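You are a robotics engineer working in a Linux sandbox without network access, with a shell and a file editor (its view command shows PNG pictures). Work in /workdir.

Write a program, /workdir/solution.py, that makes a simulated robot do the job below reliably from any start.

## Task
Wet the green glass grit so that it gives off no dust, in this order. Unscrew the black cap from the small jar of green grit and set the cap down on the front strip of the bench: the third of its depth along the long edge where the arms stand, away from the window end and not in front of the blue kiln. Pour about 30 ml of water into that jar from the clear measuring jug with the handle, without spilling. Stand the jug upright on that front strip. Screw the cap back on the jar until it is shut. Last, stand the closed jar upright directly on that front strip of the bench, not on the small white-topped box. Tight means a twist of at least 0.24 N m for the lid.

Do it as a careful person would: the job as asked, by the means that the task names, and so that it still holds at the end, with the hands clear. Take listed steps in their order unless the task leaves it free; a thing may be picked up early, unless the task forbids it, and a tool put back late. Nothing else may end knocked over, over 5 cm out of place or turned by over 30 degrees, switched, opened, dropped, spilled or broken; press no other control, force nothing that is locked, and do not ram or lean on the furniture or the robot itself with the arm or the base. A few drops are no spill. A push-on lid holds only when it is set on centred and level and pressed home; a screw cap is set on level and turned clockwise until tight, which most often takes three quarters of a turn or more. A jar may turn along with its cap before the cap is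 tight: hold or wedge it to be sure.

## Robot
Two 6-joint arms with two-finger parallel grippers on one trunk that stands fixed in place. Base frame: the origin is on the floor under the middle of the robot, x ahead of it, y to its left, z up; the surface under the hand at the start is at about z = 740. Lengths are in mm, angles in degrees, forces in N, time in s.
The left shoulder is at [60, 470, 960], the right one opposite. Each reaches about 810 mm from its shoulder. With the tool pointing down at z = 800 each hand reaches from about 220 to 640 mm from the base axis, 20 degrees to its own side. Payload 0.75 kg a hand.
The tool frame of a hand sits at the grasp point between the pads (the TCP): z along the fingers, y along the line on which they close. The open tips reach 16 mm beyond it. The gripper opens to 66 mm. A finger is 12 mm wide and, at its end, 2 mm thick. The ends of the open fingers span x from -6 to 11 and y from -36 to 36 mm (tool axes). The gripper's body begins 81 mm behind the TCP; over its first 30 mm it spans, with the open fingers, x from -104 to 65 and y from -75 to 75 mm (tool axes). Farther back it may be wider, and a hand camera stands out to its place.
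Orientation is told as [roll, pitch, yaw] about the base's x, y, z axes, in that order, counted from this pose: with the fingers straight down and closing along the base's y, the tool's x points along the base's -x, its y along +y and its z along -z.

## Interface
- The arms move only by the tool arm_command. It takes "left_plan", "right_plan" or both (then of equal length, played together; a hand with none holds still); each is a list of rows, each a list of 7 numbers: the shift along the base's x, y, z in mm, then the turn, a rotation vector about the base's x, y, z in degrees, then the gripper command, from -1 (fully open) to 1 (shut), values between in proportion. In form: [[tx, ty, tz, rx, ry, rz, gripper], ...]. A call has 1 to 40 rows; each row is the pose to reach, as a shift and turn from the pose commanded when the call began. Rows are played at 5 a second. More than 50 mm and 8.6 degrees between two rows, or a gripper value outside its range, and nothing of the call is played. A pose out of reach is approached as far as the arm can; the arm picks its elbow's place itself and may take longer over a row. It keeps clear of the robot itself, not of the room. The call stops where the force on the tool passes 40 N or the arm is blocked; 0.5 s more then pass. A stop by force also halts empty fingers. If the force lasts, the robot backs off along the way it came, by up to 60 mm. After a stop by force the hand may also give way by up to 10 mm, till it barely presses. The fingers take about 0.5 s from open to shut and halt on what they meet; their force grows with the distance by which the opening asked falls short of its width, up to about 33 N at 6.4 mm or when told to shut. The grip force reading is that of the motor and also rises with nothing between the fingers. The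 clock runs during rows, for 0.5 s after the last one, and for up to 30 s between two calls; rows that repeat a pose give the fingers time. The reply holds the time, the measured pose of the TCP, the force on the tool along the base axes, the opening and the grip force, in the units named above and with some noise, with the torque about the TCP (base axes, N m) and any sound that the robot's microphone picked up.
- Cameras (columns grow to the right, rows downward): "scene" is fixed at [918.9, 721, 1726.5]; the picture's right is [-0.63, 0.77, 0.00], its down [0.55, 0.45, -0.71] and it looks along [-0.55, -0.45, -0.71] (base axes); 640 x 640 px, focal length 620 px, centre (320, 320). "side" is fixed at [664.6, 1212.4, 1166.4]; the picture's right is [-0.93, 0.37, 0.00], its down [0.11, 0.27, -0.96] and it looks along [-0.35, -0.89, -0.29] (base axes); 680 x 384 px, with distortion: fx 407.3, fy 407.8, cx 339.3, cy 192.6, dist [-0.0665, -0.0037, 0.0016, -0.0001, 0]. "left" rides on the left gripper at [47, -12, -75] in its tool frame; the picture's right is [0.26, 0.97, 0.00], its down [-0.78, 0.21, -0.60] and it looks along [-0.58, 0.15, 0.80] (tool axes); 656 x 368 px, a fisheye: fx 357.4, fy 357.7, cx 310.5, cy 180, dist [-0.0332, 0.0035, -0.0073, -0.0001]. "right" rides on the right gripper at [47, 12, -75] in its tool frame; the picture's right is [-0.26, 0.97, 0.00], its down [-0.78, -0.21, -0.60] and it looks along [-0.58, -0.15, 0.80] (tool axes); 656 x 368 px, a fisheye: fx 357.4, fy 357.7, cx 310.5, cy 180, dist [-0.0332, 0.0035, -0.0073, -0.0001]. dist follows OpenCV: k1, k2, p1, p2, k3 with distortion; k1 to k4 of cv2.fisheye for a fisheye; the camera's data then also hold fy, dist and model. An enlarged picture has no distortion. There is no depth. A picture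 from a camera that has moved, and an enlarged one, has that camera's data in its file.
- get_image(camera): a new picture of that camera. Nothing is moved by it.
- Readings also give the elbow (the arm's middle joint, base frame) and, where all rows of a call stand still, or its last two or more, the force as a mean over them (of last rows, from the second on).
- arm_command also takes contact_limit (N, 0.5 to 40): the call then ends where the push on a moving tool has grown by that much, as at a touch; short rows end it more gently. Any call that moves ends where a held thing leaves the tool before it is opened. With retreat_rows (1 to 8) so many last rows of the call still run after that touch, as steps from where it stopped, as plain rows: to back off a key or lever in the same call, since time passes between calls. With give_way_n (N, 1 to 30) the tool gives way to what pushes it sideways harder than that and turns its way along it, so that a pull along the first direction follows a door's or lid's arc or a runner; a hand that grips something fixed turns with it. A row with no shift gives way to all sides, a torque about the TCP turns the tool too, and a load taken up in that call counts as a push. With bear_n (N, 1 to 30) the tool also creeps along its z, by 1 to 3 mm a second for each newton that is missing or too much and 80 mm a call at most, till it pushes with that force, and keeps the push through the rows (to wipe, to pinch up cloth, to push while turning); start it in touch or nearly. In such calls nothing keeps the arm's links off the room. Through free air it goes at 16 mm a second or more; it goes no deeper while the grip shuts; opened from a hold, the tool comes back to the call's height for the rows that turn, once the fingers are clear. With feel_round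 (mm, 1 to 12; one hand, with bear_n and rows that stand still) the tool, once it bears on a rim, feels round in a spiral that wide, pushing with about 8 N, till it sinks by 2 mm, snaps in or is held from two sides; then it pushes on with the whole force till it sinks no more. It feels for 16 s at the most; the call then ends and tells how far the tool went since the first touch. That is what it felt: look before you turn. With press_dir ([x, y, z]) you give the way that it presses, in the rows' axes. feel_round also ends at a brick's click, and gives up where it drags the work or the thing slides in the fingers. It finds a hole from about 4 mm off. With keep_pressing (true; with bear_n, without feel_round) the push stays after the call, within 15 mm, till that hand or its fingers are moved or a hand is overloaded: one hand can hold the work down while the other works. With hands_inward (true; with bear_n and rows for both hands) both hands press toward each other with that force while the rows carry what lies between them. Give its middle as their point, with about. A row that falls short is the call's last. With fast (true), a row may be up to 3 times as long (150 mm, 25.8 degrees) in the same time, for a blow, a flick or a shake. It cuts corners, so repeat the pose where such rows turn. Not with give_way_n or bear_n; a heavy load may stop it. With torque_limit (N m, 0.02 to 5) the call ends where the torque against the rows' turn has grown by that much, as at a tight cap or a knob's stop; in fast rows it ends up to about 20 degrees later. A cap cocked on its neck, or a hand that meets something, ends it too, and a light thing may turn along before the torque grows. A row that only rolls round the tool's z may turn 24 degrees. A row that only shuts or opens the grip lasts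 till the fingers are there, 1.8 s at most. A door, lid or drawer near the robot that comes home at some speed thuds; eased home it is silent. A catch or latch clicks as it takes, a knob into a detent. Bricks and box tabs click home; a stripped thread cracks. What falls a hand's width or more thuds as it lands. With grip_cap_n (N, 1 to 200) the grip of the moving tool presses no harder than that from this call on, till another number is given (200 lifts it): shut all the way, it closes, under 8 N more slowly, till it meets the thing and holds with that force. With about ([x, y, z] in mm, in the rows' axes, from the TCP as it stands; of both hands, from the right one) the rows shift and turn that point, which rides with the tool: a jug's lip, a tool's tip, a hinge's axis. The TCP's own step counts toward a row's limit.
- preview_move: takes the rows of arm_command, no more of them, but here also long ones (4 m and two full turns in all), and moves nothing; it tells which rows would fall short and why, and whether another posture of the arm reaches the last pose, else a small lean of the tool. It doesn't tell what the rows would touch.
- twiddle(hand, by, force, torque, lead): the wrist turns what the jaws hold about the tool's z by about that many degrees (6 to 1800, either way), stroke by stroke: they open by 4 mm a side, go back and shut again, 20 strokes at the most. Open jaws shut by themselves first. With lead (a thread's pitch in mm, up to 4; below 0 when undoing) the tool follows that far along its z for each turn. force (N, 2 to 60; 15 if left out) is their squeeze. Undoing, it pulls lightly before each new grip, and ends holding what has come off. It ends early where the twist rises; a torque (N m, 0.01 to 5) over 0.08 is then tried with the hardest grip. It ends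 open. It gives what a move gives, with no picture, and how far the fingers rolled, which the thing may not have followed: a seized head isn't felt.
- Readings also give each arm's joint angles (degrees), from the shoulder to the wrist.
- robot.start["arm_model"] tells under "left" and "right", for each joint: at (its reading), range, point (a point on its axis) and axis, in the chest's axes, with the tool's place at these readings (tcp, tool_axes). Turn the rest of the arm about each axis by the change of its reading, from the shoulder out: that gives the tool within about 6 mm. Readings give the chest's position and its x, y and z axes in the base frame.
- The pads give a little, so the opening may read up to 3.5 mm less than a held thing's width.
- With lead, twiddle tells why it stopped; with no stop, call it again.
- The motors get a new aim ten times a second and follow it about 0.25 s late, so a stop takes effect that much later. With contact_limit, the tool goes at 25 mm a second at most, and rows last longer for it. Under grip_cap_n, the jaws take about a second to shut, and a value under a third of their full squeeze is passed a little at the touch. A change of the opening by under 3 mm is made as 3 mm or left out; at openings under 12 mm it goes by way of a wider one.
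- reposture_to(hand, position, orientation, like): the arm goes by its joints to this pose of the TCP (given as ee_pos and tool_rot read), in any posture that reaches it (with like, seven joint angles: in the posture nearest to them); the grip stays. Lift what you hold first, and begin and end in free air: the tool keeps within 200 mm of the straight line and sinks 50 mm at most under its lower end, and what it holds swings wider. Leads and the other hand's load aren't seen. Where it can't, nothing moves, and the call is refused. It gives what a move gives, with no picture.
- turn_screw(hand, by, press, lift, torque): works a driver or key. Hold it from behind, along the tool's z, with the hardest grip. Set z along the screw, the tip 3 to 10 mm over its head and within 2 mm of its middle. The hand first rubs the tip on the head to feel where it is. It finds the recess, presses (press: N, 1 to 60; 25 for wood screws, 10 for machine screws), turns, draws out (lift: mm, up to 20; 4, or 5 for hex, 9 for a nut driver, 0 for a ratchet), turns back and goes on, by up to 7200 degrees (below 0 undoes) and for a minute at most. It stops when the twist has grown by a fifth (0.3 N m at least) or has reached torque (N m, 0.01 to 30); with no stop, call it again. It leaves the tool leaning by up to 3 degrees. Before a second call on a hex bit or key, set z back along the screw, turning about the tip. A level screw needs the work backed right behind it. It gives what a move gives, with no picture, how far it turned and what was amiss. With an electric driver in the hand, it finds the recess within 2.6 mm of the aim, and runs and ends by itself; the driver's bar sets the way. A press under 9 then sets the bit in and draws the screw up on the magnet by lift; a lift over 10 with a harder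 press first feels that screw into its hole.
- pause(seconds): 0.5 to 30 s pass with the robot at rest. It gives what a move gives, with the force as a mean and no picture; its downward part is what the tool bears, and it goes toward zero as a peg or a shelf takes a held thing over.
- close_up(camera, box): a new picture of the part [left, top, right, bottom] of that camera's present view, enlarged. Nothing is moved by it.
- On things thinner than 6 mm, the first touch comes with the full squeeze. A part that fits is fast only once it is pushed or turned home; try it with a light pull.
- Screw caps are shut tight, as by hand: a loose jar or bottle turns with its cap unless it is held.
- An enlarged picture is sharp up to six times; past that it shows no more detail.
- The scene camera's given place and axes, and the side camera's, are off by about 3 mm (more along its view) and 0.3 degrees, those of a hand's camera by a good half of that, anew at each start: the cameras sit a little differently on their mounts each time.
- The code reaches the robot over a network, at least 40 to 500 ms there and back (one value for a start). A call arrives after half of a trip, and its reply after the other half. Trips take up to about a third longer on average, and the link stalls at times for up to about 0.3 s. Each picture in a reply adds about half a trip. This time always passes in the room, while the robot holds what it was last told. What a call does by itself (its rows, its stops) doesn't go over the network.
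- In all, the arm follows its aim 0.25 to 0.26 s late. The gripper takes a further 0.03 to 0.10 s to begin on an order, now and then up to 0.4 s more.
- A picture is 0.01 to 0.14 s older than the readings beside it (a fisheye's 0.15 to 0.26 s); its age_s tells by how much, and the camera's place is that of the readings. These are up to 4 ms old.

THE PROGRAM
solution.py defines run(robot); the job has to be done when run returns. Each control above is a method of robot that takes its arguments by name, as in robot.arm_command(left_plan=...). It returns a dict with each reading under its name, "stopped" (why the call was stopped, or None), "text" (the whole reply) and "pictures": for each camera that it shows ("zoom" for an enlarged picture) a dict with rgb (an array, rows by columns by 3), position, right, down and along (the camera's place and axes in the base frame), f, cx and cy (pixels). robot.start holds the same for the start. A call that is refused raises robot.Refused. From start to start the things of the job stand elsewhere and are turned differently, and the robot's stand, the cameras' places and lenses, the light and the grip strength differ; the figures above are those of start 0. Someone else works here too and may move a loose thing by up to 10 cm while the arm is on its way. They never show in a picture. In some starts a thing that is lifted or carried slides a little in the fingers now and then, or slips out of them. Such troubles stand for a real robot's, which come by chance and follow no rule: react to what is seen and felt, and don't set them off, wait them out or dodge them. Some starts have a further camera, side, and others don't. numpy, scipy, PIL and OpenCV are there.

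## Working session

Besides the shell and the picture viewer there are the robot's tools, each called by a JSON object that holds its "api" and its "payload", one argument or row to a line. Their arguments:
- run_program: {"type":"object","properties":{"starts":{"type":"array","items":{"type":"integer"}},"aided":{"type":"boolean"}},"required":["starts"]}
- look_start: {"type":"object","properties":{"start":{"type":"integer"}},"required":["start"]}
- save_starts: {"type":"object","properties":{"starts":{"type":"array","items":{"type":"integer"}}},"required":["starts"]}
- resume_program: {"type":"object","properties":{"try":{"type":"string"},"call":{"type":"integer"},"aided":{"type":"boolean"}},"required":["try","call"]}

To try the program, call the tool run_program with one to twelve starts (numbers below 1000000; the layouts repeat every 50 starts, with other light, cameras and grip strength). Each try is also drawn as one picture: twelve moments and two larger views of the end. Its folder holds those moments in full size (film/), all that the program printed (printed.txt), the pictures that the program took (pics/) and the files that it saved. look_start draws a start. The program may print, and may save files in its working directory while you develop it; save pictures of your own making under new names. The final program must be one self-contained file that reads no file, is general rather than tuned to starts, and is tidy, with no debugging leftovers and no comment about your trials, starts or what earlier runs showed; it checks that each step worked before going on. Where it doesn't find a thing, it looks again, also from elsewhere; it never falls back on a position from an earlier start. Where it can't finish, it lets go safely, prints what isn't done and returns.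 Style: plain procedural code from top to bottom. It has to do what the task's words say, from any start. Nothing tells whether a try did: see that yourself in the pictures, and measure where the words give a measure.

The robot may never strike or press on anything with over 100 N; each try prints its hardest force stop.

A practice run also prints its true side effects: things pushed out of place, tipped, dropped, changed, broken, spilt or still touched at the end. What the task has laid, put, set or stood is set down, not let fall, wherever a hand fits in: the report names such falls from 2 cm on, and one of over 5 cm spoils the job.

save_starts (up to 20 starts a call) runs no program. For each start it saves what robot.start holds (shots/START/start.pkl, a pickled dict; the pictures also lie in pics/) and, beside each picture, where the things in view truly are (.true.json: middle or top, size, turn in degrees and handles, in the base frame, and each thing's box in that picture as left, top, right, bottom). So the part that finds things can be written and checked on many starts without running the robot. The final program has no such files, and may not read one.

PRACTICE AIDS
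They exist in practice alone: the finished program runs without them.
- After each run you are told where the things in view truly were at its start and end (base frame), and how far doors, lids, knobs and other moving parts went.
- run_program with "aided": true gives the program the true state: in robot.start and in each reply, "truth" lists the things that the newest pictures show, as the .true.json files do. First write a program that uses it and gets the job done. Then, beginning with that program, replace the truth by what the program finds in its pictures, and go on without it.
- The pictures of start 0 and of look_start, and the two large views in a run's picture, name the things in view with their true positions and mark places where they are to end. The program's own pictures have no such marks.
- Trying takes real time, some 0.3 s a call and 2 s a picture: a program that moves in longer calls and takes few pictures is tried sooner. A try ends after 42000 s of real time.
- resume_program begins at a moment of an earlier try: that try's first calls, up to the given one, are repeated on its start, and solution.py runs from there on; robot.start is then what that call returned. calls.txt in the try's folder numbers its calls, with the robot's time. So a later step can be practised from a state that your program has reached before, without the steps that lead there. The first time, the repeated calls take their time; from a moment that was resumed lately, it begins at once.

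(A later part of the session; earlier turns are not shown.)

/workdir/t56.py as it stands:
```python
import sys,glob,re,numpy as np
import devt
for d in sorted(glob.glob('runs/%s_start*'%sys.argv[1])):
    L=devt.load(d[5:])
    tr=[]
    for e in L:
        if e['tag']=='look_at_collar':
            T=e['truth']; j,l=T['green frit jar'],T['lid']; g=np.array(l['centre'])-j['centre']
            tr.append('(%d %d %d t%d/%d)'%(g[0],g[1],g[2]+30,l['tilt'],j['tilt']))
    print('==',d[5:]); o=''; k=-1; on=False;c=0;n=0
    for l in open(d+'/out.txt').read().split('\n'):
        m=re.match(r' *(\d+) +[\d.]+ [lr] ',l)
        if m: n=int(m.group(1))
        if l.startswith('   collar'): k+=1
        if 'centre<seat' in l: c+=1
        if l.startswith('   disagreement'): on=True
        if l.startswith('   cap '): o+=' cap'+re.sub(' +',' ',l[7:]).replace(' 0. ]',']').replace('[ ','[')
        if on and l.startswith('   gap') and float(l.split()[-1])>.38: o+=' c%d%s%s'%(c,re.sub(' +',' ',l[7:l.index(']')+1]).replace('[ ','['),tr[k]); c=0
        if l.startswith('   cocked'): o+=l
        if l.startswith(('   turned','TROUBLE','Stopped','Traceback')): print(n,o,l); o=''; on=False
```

{"api": "run_program", "payload": {
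  "starts": [64,67,70,78,81,87],
  "aided": true
}}

```text
start 64: the program ran to its end; ended at 686 s after 421 calls; force stops 0; side effects: frit jar green/cap was dropped, not set down; picture: runs/036_start64/film.png
truly, at the start (base frame, mm): green frit jar middle [380.0, -150.0, 842.0], turned -90.0 degrees; lid middle [380.0, -150.0, 876.0], turned -90.0 degrees; bench front strip top [400.0, 150.0, 740.0], turned -90.0 degrees; measuring jug middle [422.0, 109.0, 812.0], turned -178.0 degrees; dark lens box middle [380.0, -150.0, 773.0], turned -90.0 degrees; ultraviolet lamp slider middle [555.0, -29.0, 769.0], slid to -0.0 (shut 0.0, open 8.0); lighter button middle [555.0, 237.0, 761.0], slid to -0.0 (shut 0.0, open 6.0)
truly, at the end (base frame, mm): green frit jar middle [376.0, -139.0, 842.0], turned -88.0 degrees; lid middle [446.0, -210.0, 762.0], turned -98.0 degrees; bench front strip top [400.0, 150.0, 740.0], turned -90.0 degrees; measuring jug middle [451.0, 175.0, 812.0], turned 60.0 degrees; dark lens box middle [381.0, -149.0, 773.0], turned -90.0 degrees; lighter button middle [555.0, 237.0, 761.0], slid to -0.0 (shut 0.0, open 6.0); spark lighter middle [555.0, 207.0, 750.0], turned -90.0 degrees; scrap glass tin middle [600.0, -335.0, 770.0], turned -90.0 degrees; coral base on its handle middle [574.0, 541.0, 767.0], turned -90.0 degrees; coral rod end middle [608.0, -335.0, 747.0], turned -84.0 degrees; quench jar middle [625.0, -230.0, 790.0], turned -90.0 degrees; glass mashing tweezers middle [600.0, 225.0, 748.0], turned -90.0 degrees; white rod end middle [624.0, -335.0, 747.0], turned -76.0 degrees; lid middle [635.0, -145.0, 810.0], turned -90.0 degrees; tweezer arm middle [612.0, 203.0, 748.0], turned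 to -0.0 degrees (shut 0.0, open 5.0); tungsten pick middle [645.0, 240.0, 747.0], turned -90.0 degrees
truly, parts that move: ultraviolet lamp slider slides from 0 (shut) to 8 (open) mm: -0 at the start, -0 to -0 on the way, -0 at the end; lighter button slides from 0 (shut) to 6 (open) mm: -0 at the start, -0 to -0 on the way, -0 at the end; tweezer arm turns from 0 (shut) to 5 (open) degrees: -0 at the start, -0 to -0 on the way, -0 at the end; kiln door turns from 0 (shut) to 92 (open) degrees: 0 at the start, 0 to 0 on the way, 0 at the end; kiln rod flap turns from 0 (shut) to 120 (open) degrees: -0 at the start, -0 to -0 on the way, -0 at the end; top drawer slides from 0 (shut) to 290 (open) mm: 0 at the start, 0 to 0 on the way, 0 at the end

start 67: the program ran to its end; ended at 648 s after 386 calls; force stops 0; side effects: none; picture: runs/036_start67/film.png
truly, at the start (base frame, mm): green frit jar middle [330.0, -100.0, 842.0], turned -90.0 degrees; lid middle [330.0, -100.0, 876.0], turned -90.0 degrees; bench front strip top [350.0, 200.0, 740.0], turned -90.0 degrees; measuring jug middle [288.0, 130.0, 812.0], turned 73.0 degrees; dark lens box middle [330.0, -100.0, 773.0], turned -90.0 degrees; lid middle [585.0, -95.0, 810.0], turned -90.0 degrees; ultraviolet lamp slider middle [505.0, 21.0, 769.0], slid to -0.0 (shut 0.0, open 8.0)
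truly, at the end (base frame, mm): green frit jar middle [327.0, -85.0, 842.0], turned -96.0 degrees; lid middle [327.0, -85.0, 876.0], turned -12.0 degrees; bench front strip top [350.0, 200.0, 740.0], turned -90.0 degrees; measuring jug middle [378.0, 183.0, 812.0], turned 65.0 degrees; lighter button middle [505.0, 287.0, 761.0], slid to -0.0 (shut 0.0, open 6.0); spark lighter middle [505.0, 258.0, 750.0], turned -90.0 degrees; dark lens box middle [330.0, -100.0, 773.0], turned -90.0 degrees; scrap glass tin middle [550.0, -285.0, 770.0], turned -90.0 degrees; kiln door middle [610.0, -534.0, 918.0], turned to 0.0 degrees (shut 0.0, open 92.0); coral rod end middle [558.0, -285.0, 747.0], turned -84.0 degrees; glass mashing tweezers middle [550.0, 275.0, 748.0], turned -90.0 degrees; white rod end middle [574.0, -285.0, 747.0], turned -76.0 degrees; tweezer arm middle [562.0, 253.0, 748.0], turned to -0.0 degrees (shut 0.0, open 5.0); quench jar middle [575.0, -180.0, 790.0], turned -90.0 degrees; kiln rod flap middle [584.0, -550.0, 843.0], turned to -0.0 degrees (shut 0.0, open 120.0); tungsten pick middle [595.0, 290.0, 747.0], turned -90.0 degrees
truly, parts that move: ultraviolet lamp slider slides from 0 (shut) to 8 (open) mm: -0 at the start, -0 to -0 on the way, -0 at the end; lighter button slides from 0 (shut) to 6 (open) mm: -0 at the start, -0 to -0 on the way, -0 at the end; tweezer arm turns from 0 (shut) to 5 (open) degrees: -0 at the start, -0 to -0 on the way, -0 at the end; kiln rod flap turns from 0 (shut) to 120 (open) degrees: -0 at the start, -0 to -0 on the way, -0 at the end; kiln door turns from 0 (shut) to 92 (open) degrees: 0 at the start, 0 to 0 on the way, 0 at the end

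start 70: the program ran to its end; ended at 803 s after 426 calls; force stops 0; side effects: none; picture: runs/036_start70/film.png
truly, at the start (base frame, mm): green frit jar middle [380.0, -200.0, 842.0], turned -90.0 degrees; lid middle [380.0, -200.0, 876.0], turned -90.0 degrees; bench front strip top [400.0, 100.0, 740.0], turned -90.0 degrees; measuring jug middle [367.0, 46.0, 812.0], turned -64.0 degrees; dark lens box middle [380.0, -200.0, 773.0], turned -90.0 degrees; lid middle [635.0, -195.0, 810.0], turned -90.0 degrees; ultraviolet lamp slider middle [555.0, -79.0, 769.0], slid to -0.0 (shut 0.0, open 8.0); quench jar middle [625.0, -280.0, 790.0], turned -90.0 degrees; ultraviolet hand lamp middle [555.0, -77.0, 754.0], turned -90.0 degrees; lid middle [650.0, -130.0, 810.0], turned -90.0 degrees; coral frit jar middle [635.0, -195.0, 776.0], turned -90.0 degrees; scrap glass tin middle [600.0, -385.0, 770.0], turned -90.0 degrees; lighter button middle [555.0, 187.0, 761.0], slid to -0.0 (shut 0.0, open 6.0)
truly, at the end (base frame, mm): green frit jar middle [370.0, -210.0, 842.0], turned -86.0 degrees; lid middle [370.0, -210.0, 876.0], turned -144.0 degrees; bench front strip top [400.0, 100.0, 740.0], turned -90.0 degrees; measuring jug middle [433.0, 175.0, 812.0], turned 62.0 degrees; dark lens box middle [379.0, -199.0, 773.0], turned -90.0 degrees; lighter button middle [555.0, 187.0, 761.0], slid to -0.0 (shut 0.0, open 6.0); spark lighter middle [555.0, 158.0, 750.0], turned -90.0 degrees; coral base on its handle middle [574.0, 491.0, 767.0], turned -90.0 degrees; scrap glass tin middle [600.0, -385.0, 770.0], turned -90.0 degrees; quench jar middle [625.0, -280.0, 790.0], turned -90.0 degrees; lid middle [635.0, -195.0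, 810.0], turned -90.0 degrees; coral rod end middle [608.0, -385.0, 747.0], turned -84.0 degrees; white rod end middle [624.0, -385.0, 747.0], turned -76.0 degrees; glass mashing tweezers middle [600.0, 175.0, 748.0], turned -90.0 degrees; coral frit jar middle [635.0, -195.0, 776.0], turned -90.0 degrees; ultraviolet lamp slider middle [555.0, -79.0, 769.0], slid to -0.0 (shut 0.0, open 8.0)
truly, parts that move: ultraviolet lamp slider slides from 0 (shut) to 8 (open) mm: -0 at the start, -0 to -0 on the way, -0 at the end; lighter button slides from 0 (shut) to 6 (open) mm: -0 at the start, -0 to -0 on the way, -0 at the end; tweezer arm turns from 0 (shut) to 5 (open) degrees: -0 at the start, -0 to -0 on the way, -0 at the end; kiln door turns from 0 (shut) to 92 (open) degrees: 0 at the start, 0 to 0 on the way, 0 at the end; kiln rod flap turns from 0 (shut) to 120 (open) degrees: -0 at the start, -0 to -0 on the way, -0 at the end; top drawer slides from 0 (shut) to 290 (open) mm: 0 at the start, 0 to 0 on the way, 0 at the end

start 78: the program ran to its end; ended at 787 s after 448 calls; force stops 0; side effects: none; picture: runs/036_start78/film.png
truly, at the start (base frame, mm): green frit jar middle [380.0, -200.0, 842.0], turned -90.0 degrees; lid middle [380.0, -200.0, 876.0], turned -90.0 degrees; bench front strip top [400.0, 100.0, 740.0], turned -90.0 degrees; measuring jug middle [399.0, 134.0, 812.0], turned 1.0 degrees; dark lens box middle [380.0, -200.0, 773.0], turned -90.0 degrees; lid middle [635.0, -195.0, 810.0], turned -90.0 degrees; quench jar middle [625.0, -280.0, 790.0], turned -90.0 degrees; ultraviolet lamp slider middle [555.0, -79.0, 769.0], slid to -0.0 (shut 0.0, open 8.0); lighter button middle [555.0, 187.0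, 761.0], slid to -0.0 (shut 0.0, open 6.0); cobalt rod end middle [576.0, -385.0, 747.0], turned -100.0 degrees; ultraviolet hand lamp middle [555.0, -77.0, 754.0], turned -90.0 degrees; lid middle [650.0, -130.0, 810.0], turned -90.0 degrees; scrap glass tin middle [600.0, -385.0, 770.0], turned -90.0 degrees; coral frit jar middle [635.0, -195.0, 776.0], turned -90.0 degrees
truly, at the end (base frame, mm): green frit jar middle [386.0, -191.0, 842.0], turned -93.0 degrees; lid middle [386.0, -191.0, 876.0], turned 107.0 degrees; bench front strip top [400.0, 100.0, 740.0], turned -90.0 degrees; measuring jug middle [443.0, 171.0, 812.0], turned 63.0 degrees; dark lens box middle [381.0, -199.0, 773.0], turned -90.0 degrees; lighter button middle [555.0, 187.0, 761.0], slid to -0.0 (shut 0.0, open 6.0); spark lighter middle [555.0, 158.0, 750.0], turned -90.0 degrees; coral base on its handle middle [574.0, 491.0, 767.0], turned -90.0 degrees; cobalt rod end middle [576.0, -385.0, 747.0], turned -100.0 degrees; scrap glass tin middle [600.0, -385.0, 770.0], turned -90.0 degrees; quench jar middle [625.0, -280.0, 790.0], turned -90.0 degrees; lid middle [635.0, -195.0, 810.0], turned -90.0 degrees; coral rod end middle [608.0, -385.0, 747.0], turned -84.0 degrees; glass mashing tweezers middle [600.0, 175.0, 748.0], turned -90.0 degrees; white rod end middle [624.0, -385.0, 747.0], turned -76.0 degrees; coral frit jar middle [635.0, -195.0, 776.0], turned -90.0 degrees
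truly, parts that move: ultraviolet lamp slider slides from 0 (shut) to 8 (open) mm: -0 at the start, -0 to -0 on the way, -0 at the end; lighter button slides from 0 (shut) to 6 (open) mm: -0 at the start, -0 to -0 on the way, -0 at the end; tweezer arm turns from 0 (shut) to 5 (open) degrees: -0 at the start, -0 to -0 on the way, -0 at the end; kiln door turns from 0 (shut) to 92 (open) degrees: 0 at the start, 0 to 0 on the way, 0 at the end; kiln rod flap turns from 0 (shut) to 120 (open) degrees: -0 at the start, -0 to -0 on the way, -0 at the end; top drawer slides from 0 (shut) to 290 (open) mm: 0 at the start, 0 to 0 on the way, 0 at the end

start 81: the program ran to its end; ended at 753 s after 449 calls; force stops 0; side effects: none; picture: runs/036_start81/film.png
truly, at the start (base frame, mm): green frit jar middle [330.0, -200.0, 842.0], turned -90.0 degrees; lid middle [330.0, -200.0, 876.0], turned -90.0 degrees; bench front strip top [350.0, 100.0, 740.0], turned -90.0 degrees; measuring jug middle [318.0, 41.0, 812.0], turned -98.0 degrees; dark lens box middle [330.0, -200.0, 773.0], turned -90.0 degrees; ultraviolet lamp slider middle [505.0, -79.0, 769.0], slid to -0.0 (shut 0.0, open 8.0); ultraviolet hand lamp middle [505.0, -77.0, 754.0], turned -90.0 degrees; lighter button middle [505.0, 187.0, 761.0], slid to -0.0 (shut 0.0, open 6.0); lid middle [585.0, -195.0, 810.0], turned -90.0 degrees; spark lighter middle [505.0, 158.0, 750.0], turned -90.0 degrees; quench jar middle [575.0, -280.0, 790.0], turned -90.0 degrees; glass mashing tweezers middle [550.0, 175.0, 748.0], turned -90.0 degrees; tweezer arm middle [562.0, 153.0, 748.0], turned to -0.0 degrees (shut 0.0, open 5.0); lid middle [600.0, -130.0, 810.0], turned -90.0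 degrees; cobalt rod end middle [526.0, -385.0, 747.0], turned -100.0 degrees; scrap glass tin middle [550.0, -385.0, 770.0], turned -90.0 degrees
truly, at the end (base frame, mm): green frit jar middle [333.0, -189.0, 842.0], turned -87.0 degrees; lid middle [333.0, -189.0, 876.0], turned 80.0 degrees; bench front strip top [350.0, 100.0, 740.0], turned -90.0 degrees; measuring jug middle [382.0, 120.0, 812.0], turned 60.0 degrees; dark lens box middle [330.0, -200.0, 773.0], turned -90.0 degrees; cobalt rod end middle [526.0, -385.0, 747.0], turned -100.0 degrees; lighter button middle [505.0, 187.0, 761.0], slid to -0.0 (shut 0.0, open 6.0); coral base on its handle middle [524.0, 491.0, 767.0], turned -90.0 degrees; spark lighter middle [505.0, 158.0, 750.0], turned -90.0 degrees; scrap glass tin middle [550.0, -385.0, 770.0], turned -90.0 degrees; quench jar middle [575.0, -280.0, 790.0], turned -90.0 degrees; lid middle [585.0, -195.0, 810.0], turned -90.0 degrees; coral rod end middle [558.0, -385.0, 747.0], turned -84.0 degrees; white rod end middle [574.0, -385.0, 747.0], turned -76.0 degrees; glass mashing tweezers middle [550.0, 175.0, 748.0], turned -90.0 degrees; coral frit jar middle [585.0, -195.0, 776.0], turned -90.0 degrees
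truly, parts that move: ultraviolet lamp slider slides from 0 (shut) to 8 (open) mm: -0 at the start, -0 to -0 on the way, -0 at the end; lighter button slides from 0 (shut) to 6 (open) mm: -0 at the start, -0 to -0 on the way, -0 at the end; tweezer arm turns from 0 (shut) to 5 (open) degrees: -0 at the start, -0 to -0 on the way, -0 at the end; kiln door turns from 0 (shut) to 92 (open) degrees: 0 at the start, 0 to 0 on the way, 0 at the end; kiln rod flap turns from 0 (shut) to 120 (open) degrees: -0 at the start, -0 to -0 on the way, -0 at the end; top drawer slides from 0 (shut) to 290 (open) mm: 0 at the start, 0 to 0 on the way, 0 at the end

start 87: the program ran to its end; ended at 744 s after 473 calls; force stops 0; side effects: none; picture: runs/036_start87/film.png
truly, at the start (base frame, mm): green frit jar middle [430.0, -150.0, 842.0], turned -90.0 degrees; lid middle [430.0, -150.0, 876.0], turned -90.0 degrees; bench front strip top [450.0, 150.0, 740.0], turned -90.0 degrees; measuring jug middle [471.0, 234.0, 812.0], turned 54.0 degrees; dark lens box middle [430.0, -150.0, 773.0], turned -90.0 degrees
truly, at the end (base frame, mm): green frit jar middle [418.0, -154.0, 842.0], turned -92.0 degrees; lid middle [418.0, -154.0, 876.0], turned 15.0 degrees; measuring jug middle [488.0, 249.0, 812.0], turned 67.0 degrees; dark lens box middle [430.0, -150.0, 773.0], turned -90.0 degrees; lighter button middle [605.0, 237.0, 761.0], slid to -0.0 (shut 0.0, open 6.0); spark lighter middle [605.0, 208.0, 750.0], turned -90.0 degrees; cobalt rod end middle [626.0, -335.0, 747.0], turned -100.0 degrees; scrap glass tin middle [650.0, -335.0, 770.0], turned -90.0 degrees; sea green rod end middle [642.0, -335.0, 747.0], turned -92.0 degrees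; coral base on its handle middle [624.0, 541.0, 767.0], turned -90.0 degrees; glass mashing tweezers middle [650.0, 225.0, 748.0], turned -90.0 degrees; quench jar middle [675.0, -230.0, 790.0], turned -90.0 degrees
truly, parts that move: ultraviolet lamp slider slides from 0 (shut) to 8 (open) mm: -0 at the start, -0 to -0 on the way, -0 at the end; lighter button slides from 0 (shut) to 6 (open) mm: -0 at the start, -0 to -0 on the way, -0 at the end; tweezer arm turns from 0 (shut) to 5 (open) degrees: -0 at the start, -0 to -0 on the way, -0 at the end; kiln door turns from 0 (shut) to 92 (open) degrees: 0 at the start, 0 to 0 on the way, 0 at the end; kiln rod flap turns from 0 (shut) to 120 (open) degrees: -0 at the start, -0 to -0 on the way, -0 at the end; top drawer slides from 0 (shut) to 290 (open) mm: 0 at the start, 0 to 0 on the way, 0 at the end
```

```bash
cd /workdir; ls; python3 t56.py 036 2>&1 | tail -80; grep -E "pulled|TROUBLE|ROUND" runs/036_start*/out.txt | head -120
```

```text
__pycache__
ana1.py
ana2.py
ana3.py
arm.py
arm_029.py
arm_030.py
arm_033.py
cal.pkl
core.py
devt.py
dv.py
exp.py
flow.pkl
job.py
job0.py
job_026.py
job_027.py
job_029.py
job_030.py
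job_033.py
lg.py
lib.py
old_fitting.py
pics
runs
seats.pkl
see.py
see_026.py
see_029.py
see_030.py
see_033.py
sheet.py
shots
sm.py
solution.py
start0
t1.py
t10.py
t11.py
t12.py
t13.py
t14.py
t15.py
t16.py
t17.py
t18.py
t19.py
t2.py
t20.py
t21.py
t22.py
t23.py
t24.py
t25.py
t26.py
t27.py
t28.py
t29.py
t3.py
t30.py
t31.py
t32.py
t33.py
t34.py
t35.py
t36.py
t37.py
t38.py
t39.py
t4.py
t40.py
t41.py
t42.py
t43.py
t44.py
t45.py
t46.py
t47.py
t48.py
t49.py
t5.py
t50.py
t51.py
t52.py
t53.py
t54.py
t55.py
t56.py
t57.py
t58.py
t59.py
t6.py
t60.py
t7.py
t8.py
t9.py
view
vis.py
walls.pkl
walls2.pkl
== 036_start64
149  cap[-3. 1.3] 0.81 c0[1.5 1.7 78.8](2 1 77 t0/0) c6[1.2 1.9 78.3](2 1 76 t0/0) c3[1.1 1. 75.3](2 0 73 t1/0) c6[0.2 1.9 71.4](0 0 67 t2/1) c6[0.3 1.3 69.3](1 0 66 t1/1) c0[-0. 0.4 67.8](1 1 66 t2/2)    turned 268 slit -0.01
252  cap[-2.4 0.7] 0.81 c0[2.3 0.7 82. ](2 -1 80 t0/1) c0[-1.1 0.6 76.5](-1 -2 73 t1/2) c0[-0.8 2.5 69.5](-5 -4 76 t1/3) TROUBLE step the right hand did not get hold of the jar
321  TROUBLE step the cap is nowhere to be seen
340  Stopped: the cap is nowhere to be seen. Not done: shut.
400  TROUBLE step the cap is nowhere to be seen
419  Stopped: the cap is nowhere to be seen. Not done: shut.
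== 036_start67
143  cap[-2.3 0.8] 0.83 c0[0.9 -0.3 82.1](1 -1 81 t0/0) c6[-0.4 0.5 78.7](0 0 76 t0/0) c3[0.4 0.9 71.9](1 0 69 t1/0) c6[0.2 1.3 69.3](0 0 66 t0/0) c0[-0.6 1.2 69. ](1 0 66 t1/1)    turned 273 slit 0.03
170  TROUBLE step the left hand did not get hold of the jar
193  TROUBLE step the left hand did not get hold of the jar
216  TROUBLE step the left hand did not get hold of the jar
239  TROUBLE step the left hand did not get hold of the jar
262  TROUBLE step the left hand did not get hold of the jar
267  Stopped: the left hand did not get hold of the jar. Not done: shut.
287  TROUBLE step the left hand did not get hold of the jar
310  TROUBLE step the left hand did not get hold of the jar
333  TROUBLE step the left hand did not get hold of the jar
356  TROUBLE step the left hand did not get hold of the jar
379  TROUBLE step the left hand did not get hold of the jar
384  Stopped: the left hand did not get hold of the jar. Not done: shut.
== 036_start70
143  cap[-1.9 0.2] 0.79 c0[-4. -0.8 81. ](-5 0 81 t0/0) c6[0.7 3.8 81.8](0 3 80 t1/0) c6[2.9 0.8 74.9](3 1 73 t1/0) c4[0.4 0.2 69.8](0 0 68 t0/1) c0[0.8 0.2 66.7](0 0 66 t2/1)    turned 264 slit 0.01
225  TROUBLE step the jar was not in the middle of the box
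293  cap[-2.5 -0.] 0.81 c0[-3. -0.4 78.7](-3 -1 77 t0/0) c4[0.9 0.9 78.8](1 1 77 t2/0) c1[-0.3 -0.3 72.2](-1 0 70 t1/0) c0[0.2 0.3 68.3](0 0 66 t0/0) c0[0.3 -0. 67.1](0 1 66 t1/1)    turned 265 slit 0.0
417  cap[-0.2 -0.7] 0.79 c0[2.2 1.4 81.5](2 -1 79 t3/1) c5[1.8 0. 77.4](1 -2 74 t3/0) c1[1.1 0.2 76.7](1 -1 73 t4/0) c6[-0.2 0.9 69. ](-1 1 67 t2/2) c0[1.6 0.6 67. ](1 1 66 t2/2)    turned 266 slit 0.03
== 036_start78
142  cap[-2.4 -1.1] 0.81 c0[0.5 0.7 81.3](0 2 81 t0/0) c3[1.2 2.7 79.5](1 2 77 t0/0) c6[-0.5 0.7 72.4](-1 -1 69 t1/0) c6[0.1 1.5 69.4](0 0 66 t1/1) c0[-0.1 0.6 67.9](1 0 66 t2/2)    turned 266 slit 0.0
226  cap[-2.2 -1.] 0.8 c0[-3.5 1.3 84.2](-4 1 83 t0/0) c0[-2. 0.2 75.9](-2 -2 73 t0/0) c0[-1.1 -1.5 75.7](-1 0 79 t10/2) TROUBLE step the thread did not take
304  cap[-3.5 2.] 0.82 c0[-1.5 4. 82.7](-2 5 82 t0/0) c3[0.5 0.7 77.9](0 1 77 t1/0) c0[-0.4 0.2 71.2](-1 1 69 t2/0) c1[0.1 -0.2 67.6](0 1 66 t1/1) c0[0.6 0.5 67.8](1 1 66 t2/2)    turned 265 slit 0.13
439  cap[-1.2 -0.8] 0.82 c0[-2.9 1.5 81.5](-3 1 80 t1/0) c6[0.1 0.9 77.9](0 1 76 t1/0) c3[1.2 0.3 75.1](1 -1 73 t1/0) c6[-0.1 1.5 71.2](0 0 67 t3/0) c6[0.2 1.2 69.4](1 0 66 t1/1) c0[-0.4 0.8 68.3](0 0 65 t1/1)    turned 263 slit 0.11
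== 036_start81
151  cap[-2.8 1.] 0.81 c0[0.8 1.2 80.2](1 2 79 t0/0) c0[0.3 1.4 79.2](1 1 78 t0/0) c1[0.5 -0.6 72.7](1 -1 71 t1/0) c3[0.1 -0. 67.8](0 1 67 t1/1) c0[-0.1 0.5 67.8](0 0 66 t1/1)    turned 267 slit 0.14
235  cap[-1.7 -1.2] 0.83 c0[1.2 -0.1 82.4](1 0 82 t1/0) c0[-3.9 -1.5 74.2](-4 -1 73 t0/0) c0[-3.1 -0.2 72.5](-4 1 77 t9/3) TROUBLE step the thread did not take
311  cap[-3. 0.6] 0.8 c0[-0.3 3.2 79.5](0 4 77 t0/0) c2[0.7 -0.9 77.2](0 0 76 t1/0) c2[-0.4 0.3 71.5](-1 1 70 t1/0) c1[0. -0.4 67.4](0 1 66 t1/1) c0[0.9 -0.2 67.2](0 1 66 t1/1)    turned 268 slit 0.08
440  cap[-2.8 -0.3] 0.81 c0[2.1 -1.2 80. ](2 0 80 t0/1) c6[0.6 -0.6 79.4](0 0 79 t0/1) c2[0.8 2.7 74.4](1 2 73 t0/1) c4[0.5 0.2 71.3](1 -1 68 t2/0) c3[0.2 0.1 67.7](0 1 66 t1/1) c0[-0.3 0.6 68. ](1 0 66 t1/1)    turned 274 slit -0.01
== 036_start87
161  cap[-2.6 0.9] 0.79 c0[0.6 -2.3 77. ](-1 0 78 t0/0) c5[-0.8 2.2 80.1](-1 2 79 t0/0) c2[0.2 -0.4 75.4](0 -1 74 t1/0) c4[0.9 2.4 74.4](1 2 72 t0/0) c6[-0.5 -0.6 71.8](-1 -1 70 t1/0) c6[-0.2 -0.9 70.2](-1 -1 68 t1/0) c0[0.1 -0. 68.1](0 -1 66 t2/1)    turned 341 slit 0.06
248  cap[-3.3 0.6] 0.81 c0[1.7 -2.4 79.2](0 0 80 t0/0) c0[-4.2 1.2 74.6](-4 2 73 t2/0) c0[-9. 6.4 78.8](-6 5 79 t5/7) TROUBLE step the thread did not take
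325  cap[-3.8 1.7] 0.81 c0[-0.4 2.9 84.3](-1 2 82 t0/0) c2[2.1 0.3 80.4](2 0 78 t0/0) c6[0.2 0.3 71.3](0 0 69 t1/0) c0[-0. 0.4 68.5](0 0 66 t1/1) c0[0. 0.2 67.4](1 0 65 t2/1)    turned 265 slit 0.11
464  cap[-3. 0.5] 0.79 c0[-0.8 1.1 81.8](-1 0 80 t1/0) c6[0.6 0.1 79. ](1 0 78 t0/0) c6[-0.8 -0.8 74.6](0 -1 73 t1/0) c6[-0.8 -0.3 71.5](-1 -1 69 t1/0) c6[-0.1 0.1 68. ](-1 1 67 t1/1) c0[-0.2 0.4 67.7](0 0 65 t1/1)    turned 268 slit 0.12
runs/036_start64/out.txt:   pulled [-1.3 -1.2  7. ] [-0.5 -0.5 74.9]
runs/036_start64/out.txt:ROUND 0
runs/036_start64/out.txt:   pulled [-1.6 -1.7  2.2] [-0.   0.4 67.8]
runs/036_start64/out.txt:ROUND 1
runs/036_start64/out.txt:   pulled [-0.8 -0.3  9.2] [-0.5  2.  79.2]
runs/036_start64/out.txt:   pulled [-1.3 -0.7  4. ] [-0.8  2.5 69.5]
runs/036_start64/out.txt:TROUBLE step the right hand did not get hold of the jar
runs/036_start64/out.txt:TROUBLE step the cap is nowhere to be seen
runs/036_start64/out.txt:ROUND 2
runs/036_start64/out.txt:TROUBLE step the cap is nowhere to be seen
runs/036_start67/out.txt:   pulled [-0.2 -0.7  7.2] [-0.2  0.6 76.4]
runs/036_start67/out.txt:ROUND 0
runs/036_start67/out.txt:   pulled [-0.6 -1.3  3.6] [-0.6  1.2 69. ]
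runs/036_start67/out.txt:ROUND 1
runs/036_start67/out.txt:TROUBLE step the left hand did not get hold of the jar
runs/036_start67/out.txt:TROUBLE step the left hand did not get hold of the jar
runs/036_start67/out.txt:TROUBLE step the left hand did not get hold of the jar
runs/036_start67/out.txt:TROUBLE step the left hand did not get hold of the jar
runs/036_start67/out.txt:TROUBLE step the left hand did not get hold of the jar
runs/036_start67/out.txt:ROUND 2
runs/036_start67/out.txt:TROUBLE step the left hand did not get hold of the jar
runs/036_start67/out.txt:TROUBLE step the left hand did not get hold of the jar
runs/036_start67/out.txt:TROUBLE step the left hand did not get hold of the jar
runs/036_start67/out.txt:TROUBLE step the left hand did not get hold of the jar
runs/036_start67/out.txt:TROUBLE step the left hand did not get hold of the jar
runs/036_start70/out.txt:   pulled [-1.1 -1.2  7.8] [-2.1  0.2 76.9]
runs/036_start70/out.txt:ROUND 0
runs/036_start70/out.txt:   pulled [-3.2 -1.6  0.3] [ 0.8  0.2 66.7]
runs/036_start70/out.txt:ROUND 1
runs/036_start70/out.txt:   pulled [-1.2 -0.8 11.2] [-0.9 -2.4 78.5]
runs/036_start70/out.txt:TROUBLE step the jar was not in the middle of the box
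runs/036_start70/out.txt:   pulled [-2.6 -1.6  1.3] [ 0.3 -0.  67.1]
runs/036_start70/out.txt:ROUND 2
runs/036_start70/out.txt:   pulled [-1.7 -2.   8. ] [-3.5 -3.5 76.2]
runs/036_start70/out.txt:   pulled [-2.  -1.6  0.9] [ 1.6  0.6 67. ]
runs/036_start78/out.txt:   pulled [-0.3  0.1  8.4] [ 0.7  0.4 77.3]
runs/036_start78/out.txt:ROUND 0
runs/036_start78/out.txt:   pulled [-1.6 -1.5  2.4] [-0.1  0.6 67.9]
runs/036_start78/out.txt:ROUND 1
runs/036_start78/out.txt:   pulled [-1.2 -0.5  9.1] [-0.6  0.3 78.4]
runs/036_start78/out.txt:   pulled [-1.7 -1.5  9.5] [-1.1 -1.5 75.7]
runs/036_start78/out.txt:TROUBLE step the thread did not take
runs/036_start78/out.txt:   pulled [-1.9 -2.2  2.2] [ 0.6  0.5 67.8]
runs/036_start78/out.txt:ROUND 2
runs/036_start78/out.txt:   pulled [ 1.  -0.1  9.4] [ 1.1 -0.2 78.4]
runs/036_start78/out.txt:   pulled [-2.1 -1.4  2.9] [-0.4  0.8 68.3]
runs/036_start81/out.txt:   pulled [0.3 0.4 9.5] [ 0.4 -0.9 77.7]
runs/036_start81/out.txt:ROUND 0
runs/036_start81/out.txt:   pulled [-1.4 -1.8  2.4] [-0.1  0.5 67.8]
runs/036_start81/out.txt:ROUND 1
runs/036_start81/out.txt:   pulled [-2.2 -1.1  9.1] [-1.4 -1.  77.3]
runs/036_start81/out.txt:   pulled [-1.2 -1.8  5.3] [-3.1 -0.2 72.5]
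runs/036_start81/out.txt:TROUBLE step the thread did not take
runs/036_start81/out.txt:   pulled [-2.6 -2.2  1.6] [ 0.9 -0.2 67.2]
runs/036_start81/out.txt:ROUND 2
runs/036_start81/out.txt:   pulled [-1.6 -1.   9.3] [-0.7 -0.6 77.6]
runs/036_start81/out.txt:   pulled [-1.9 -2.   1.5] [-0.3  0.6 68. ]
runs/036_start87/out.txt:   pulled [-1.9 -2.   8. ] [-1.3 -1.9 76.3]
runs/036_start87/out.txt:ROUND 0
runs/036_start87/out.txt:   pulled [-1.1 -1.1  1.7] [ 0.1 -0.  68.1]
runs/036_start87/out.txt:ROUND 1
runs/036_start87/out.txt:   pulled [-1.5 -1.   7.2] [-0.3 -1.  75.3]
runs/036_start87/out.txt:   pulled [-2.4 -1.4  6.3] [-9.   6.4 78.8]
runs/036_start87/out.txt:TROUBLE step the thread did not take
runs/036_start87/out.txt:   pulled [-1.8 -2.   0.6] [ 0.   0.2 67.4]
runs/036_start87/out.txt:ROUND 2
runs/036_start87/out.txt:   pulled [-1.3 -0.6  7.4] [-0.  -0.5 75.3]
runs/036_start87/out.txt:   pulled [-1.9 -1.9  2. ] [-0.2  0.4 67.7]
```

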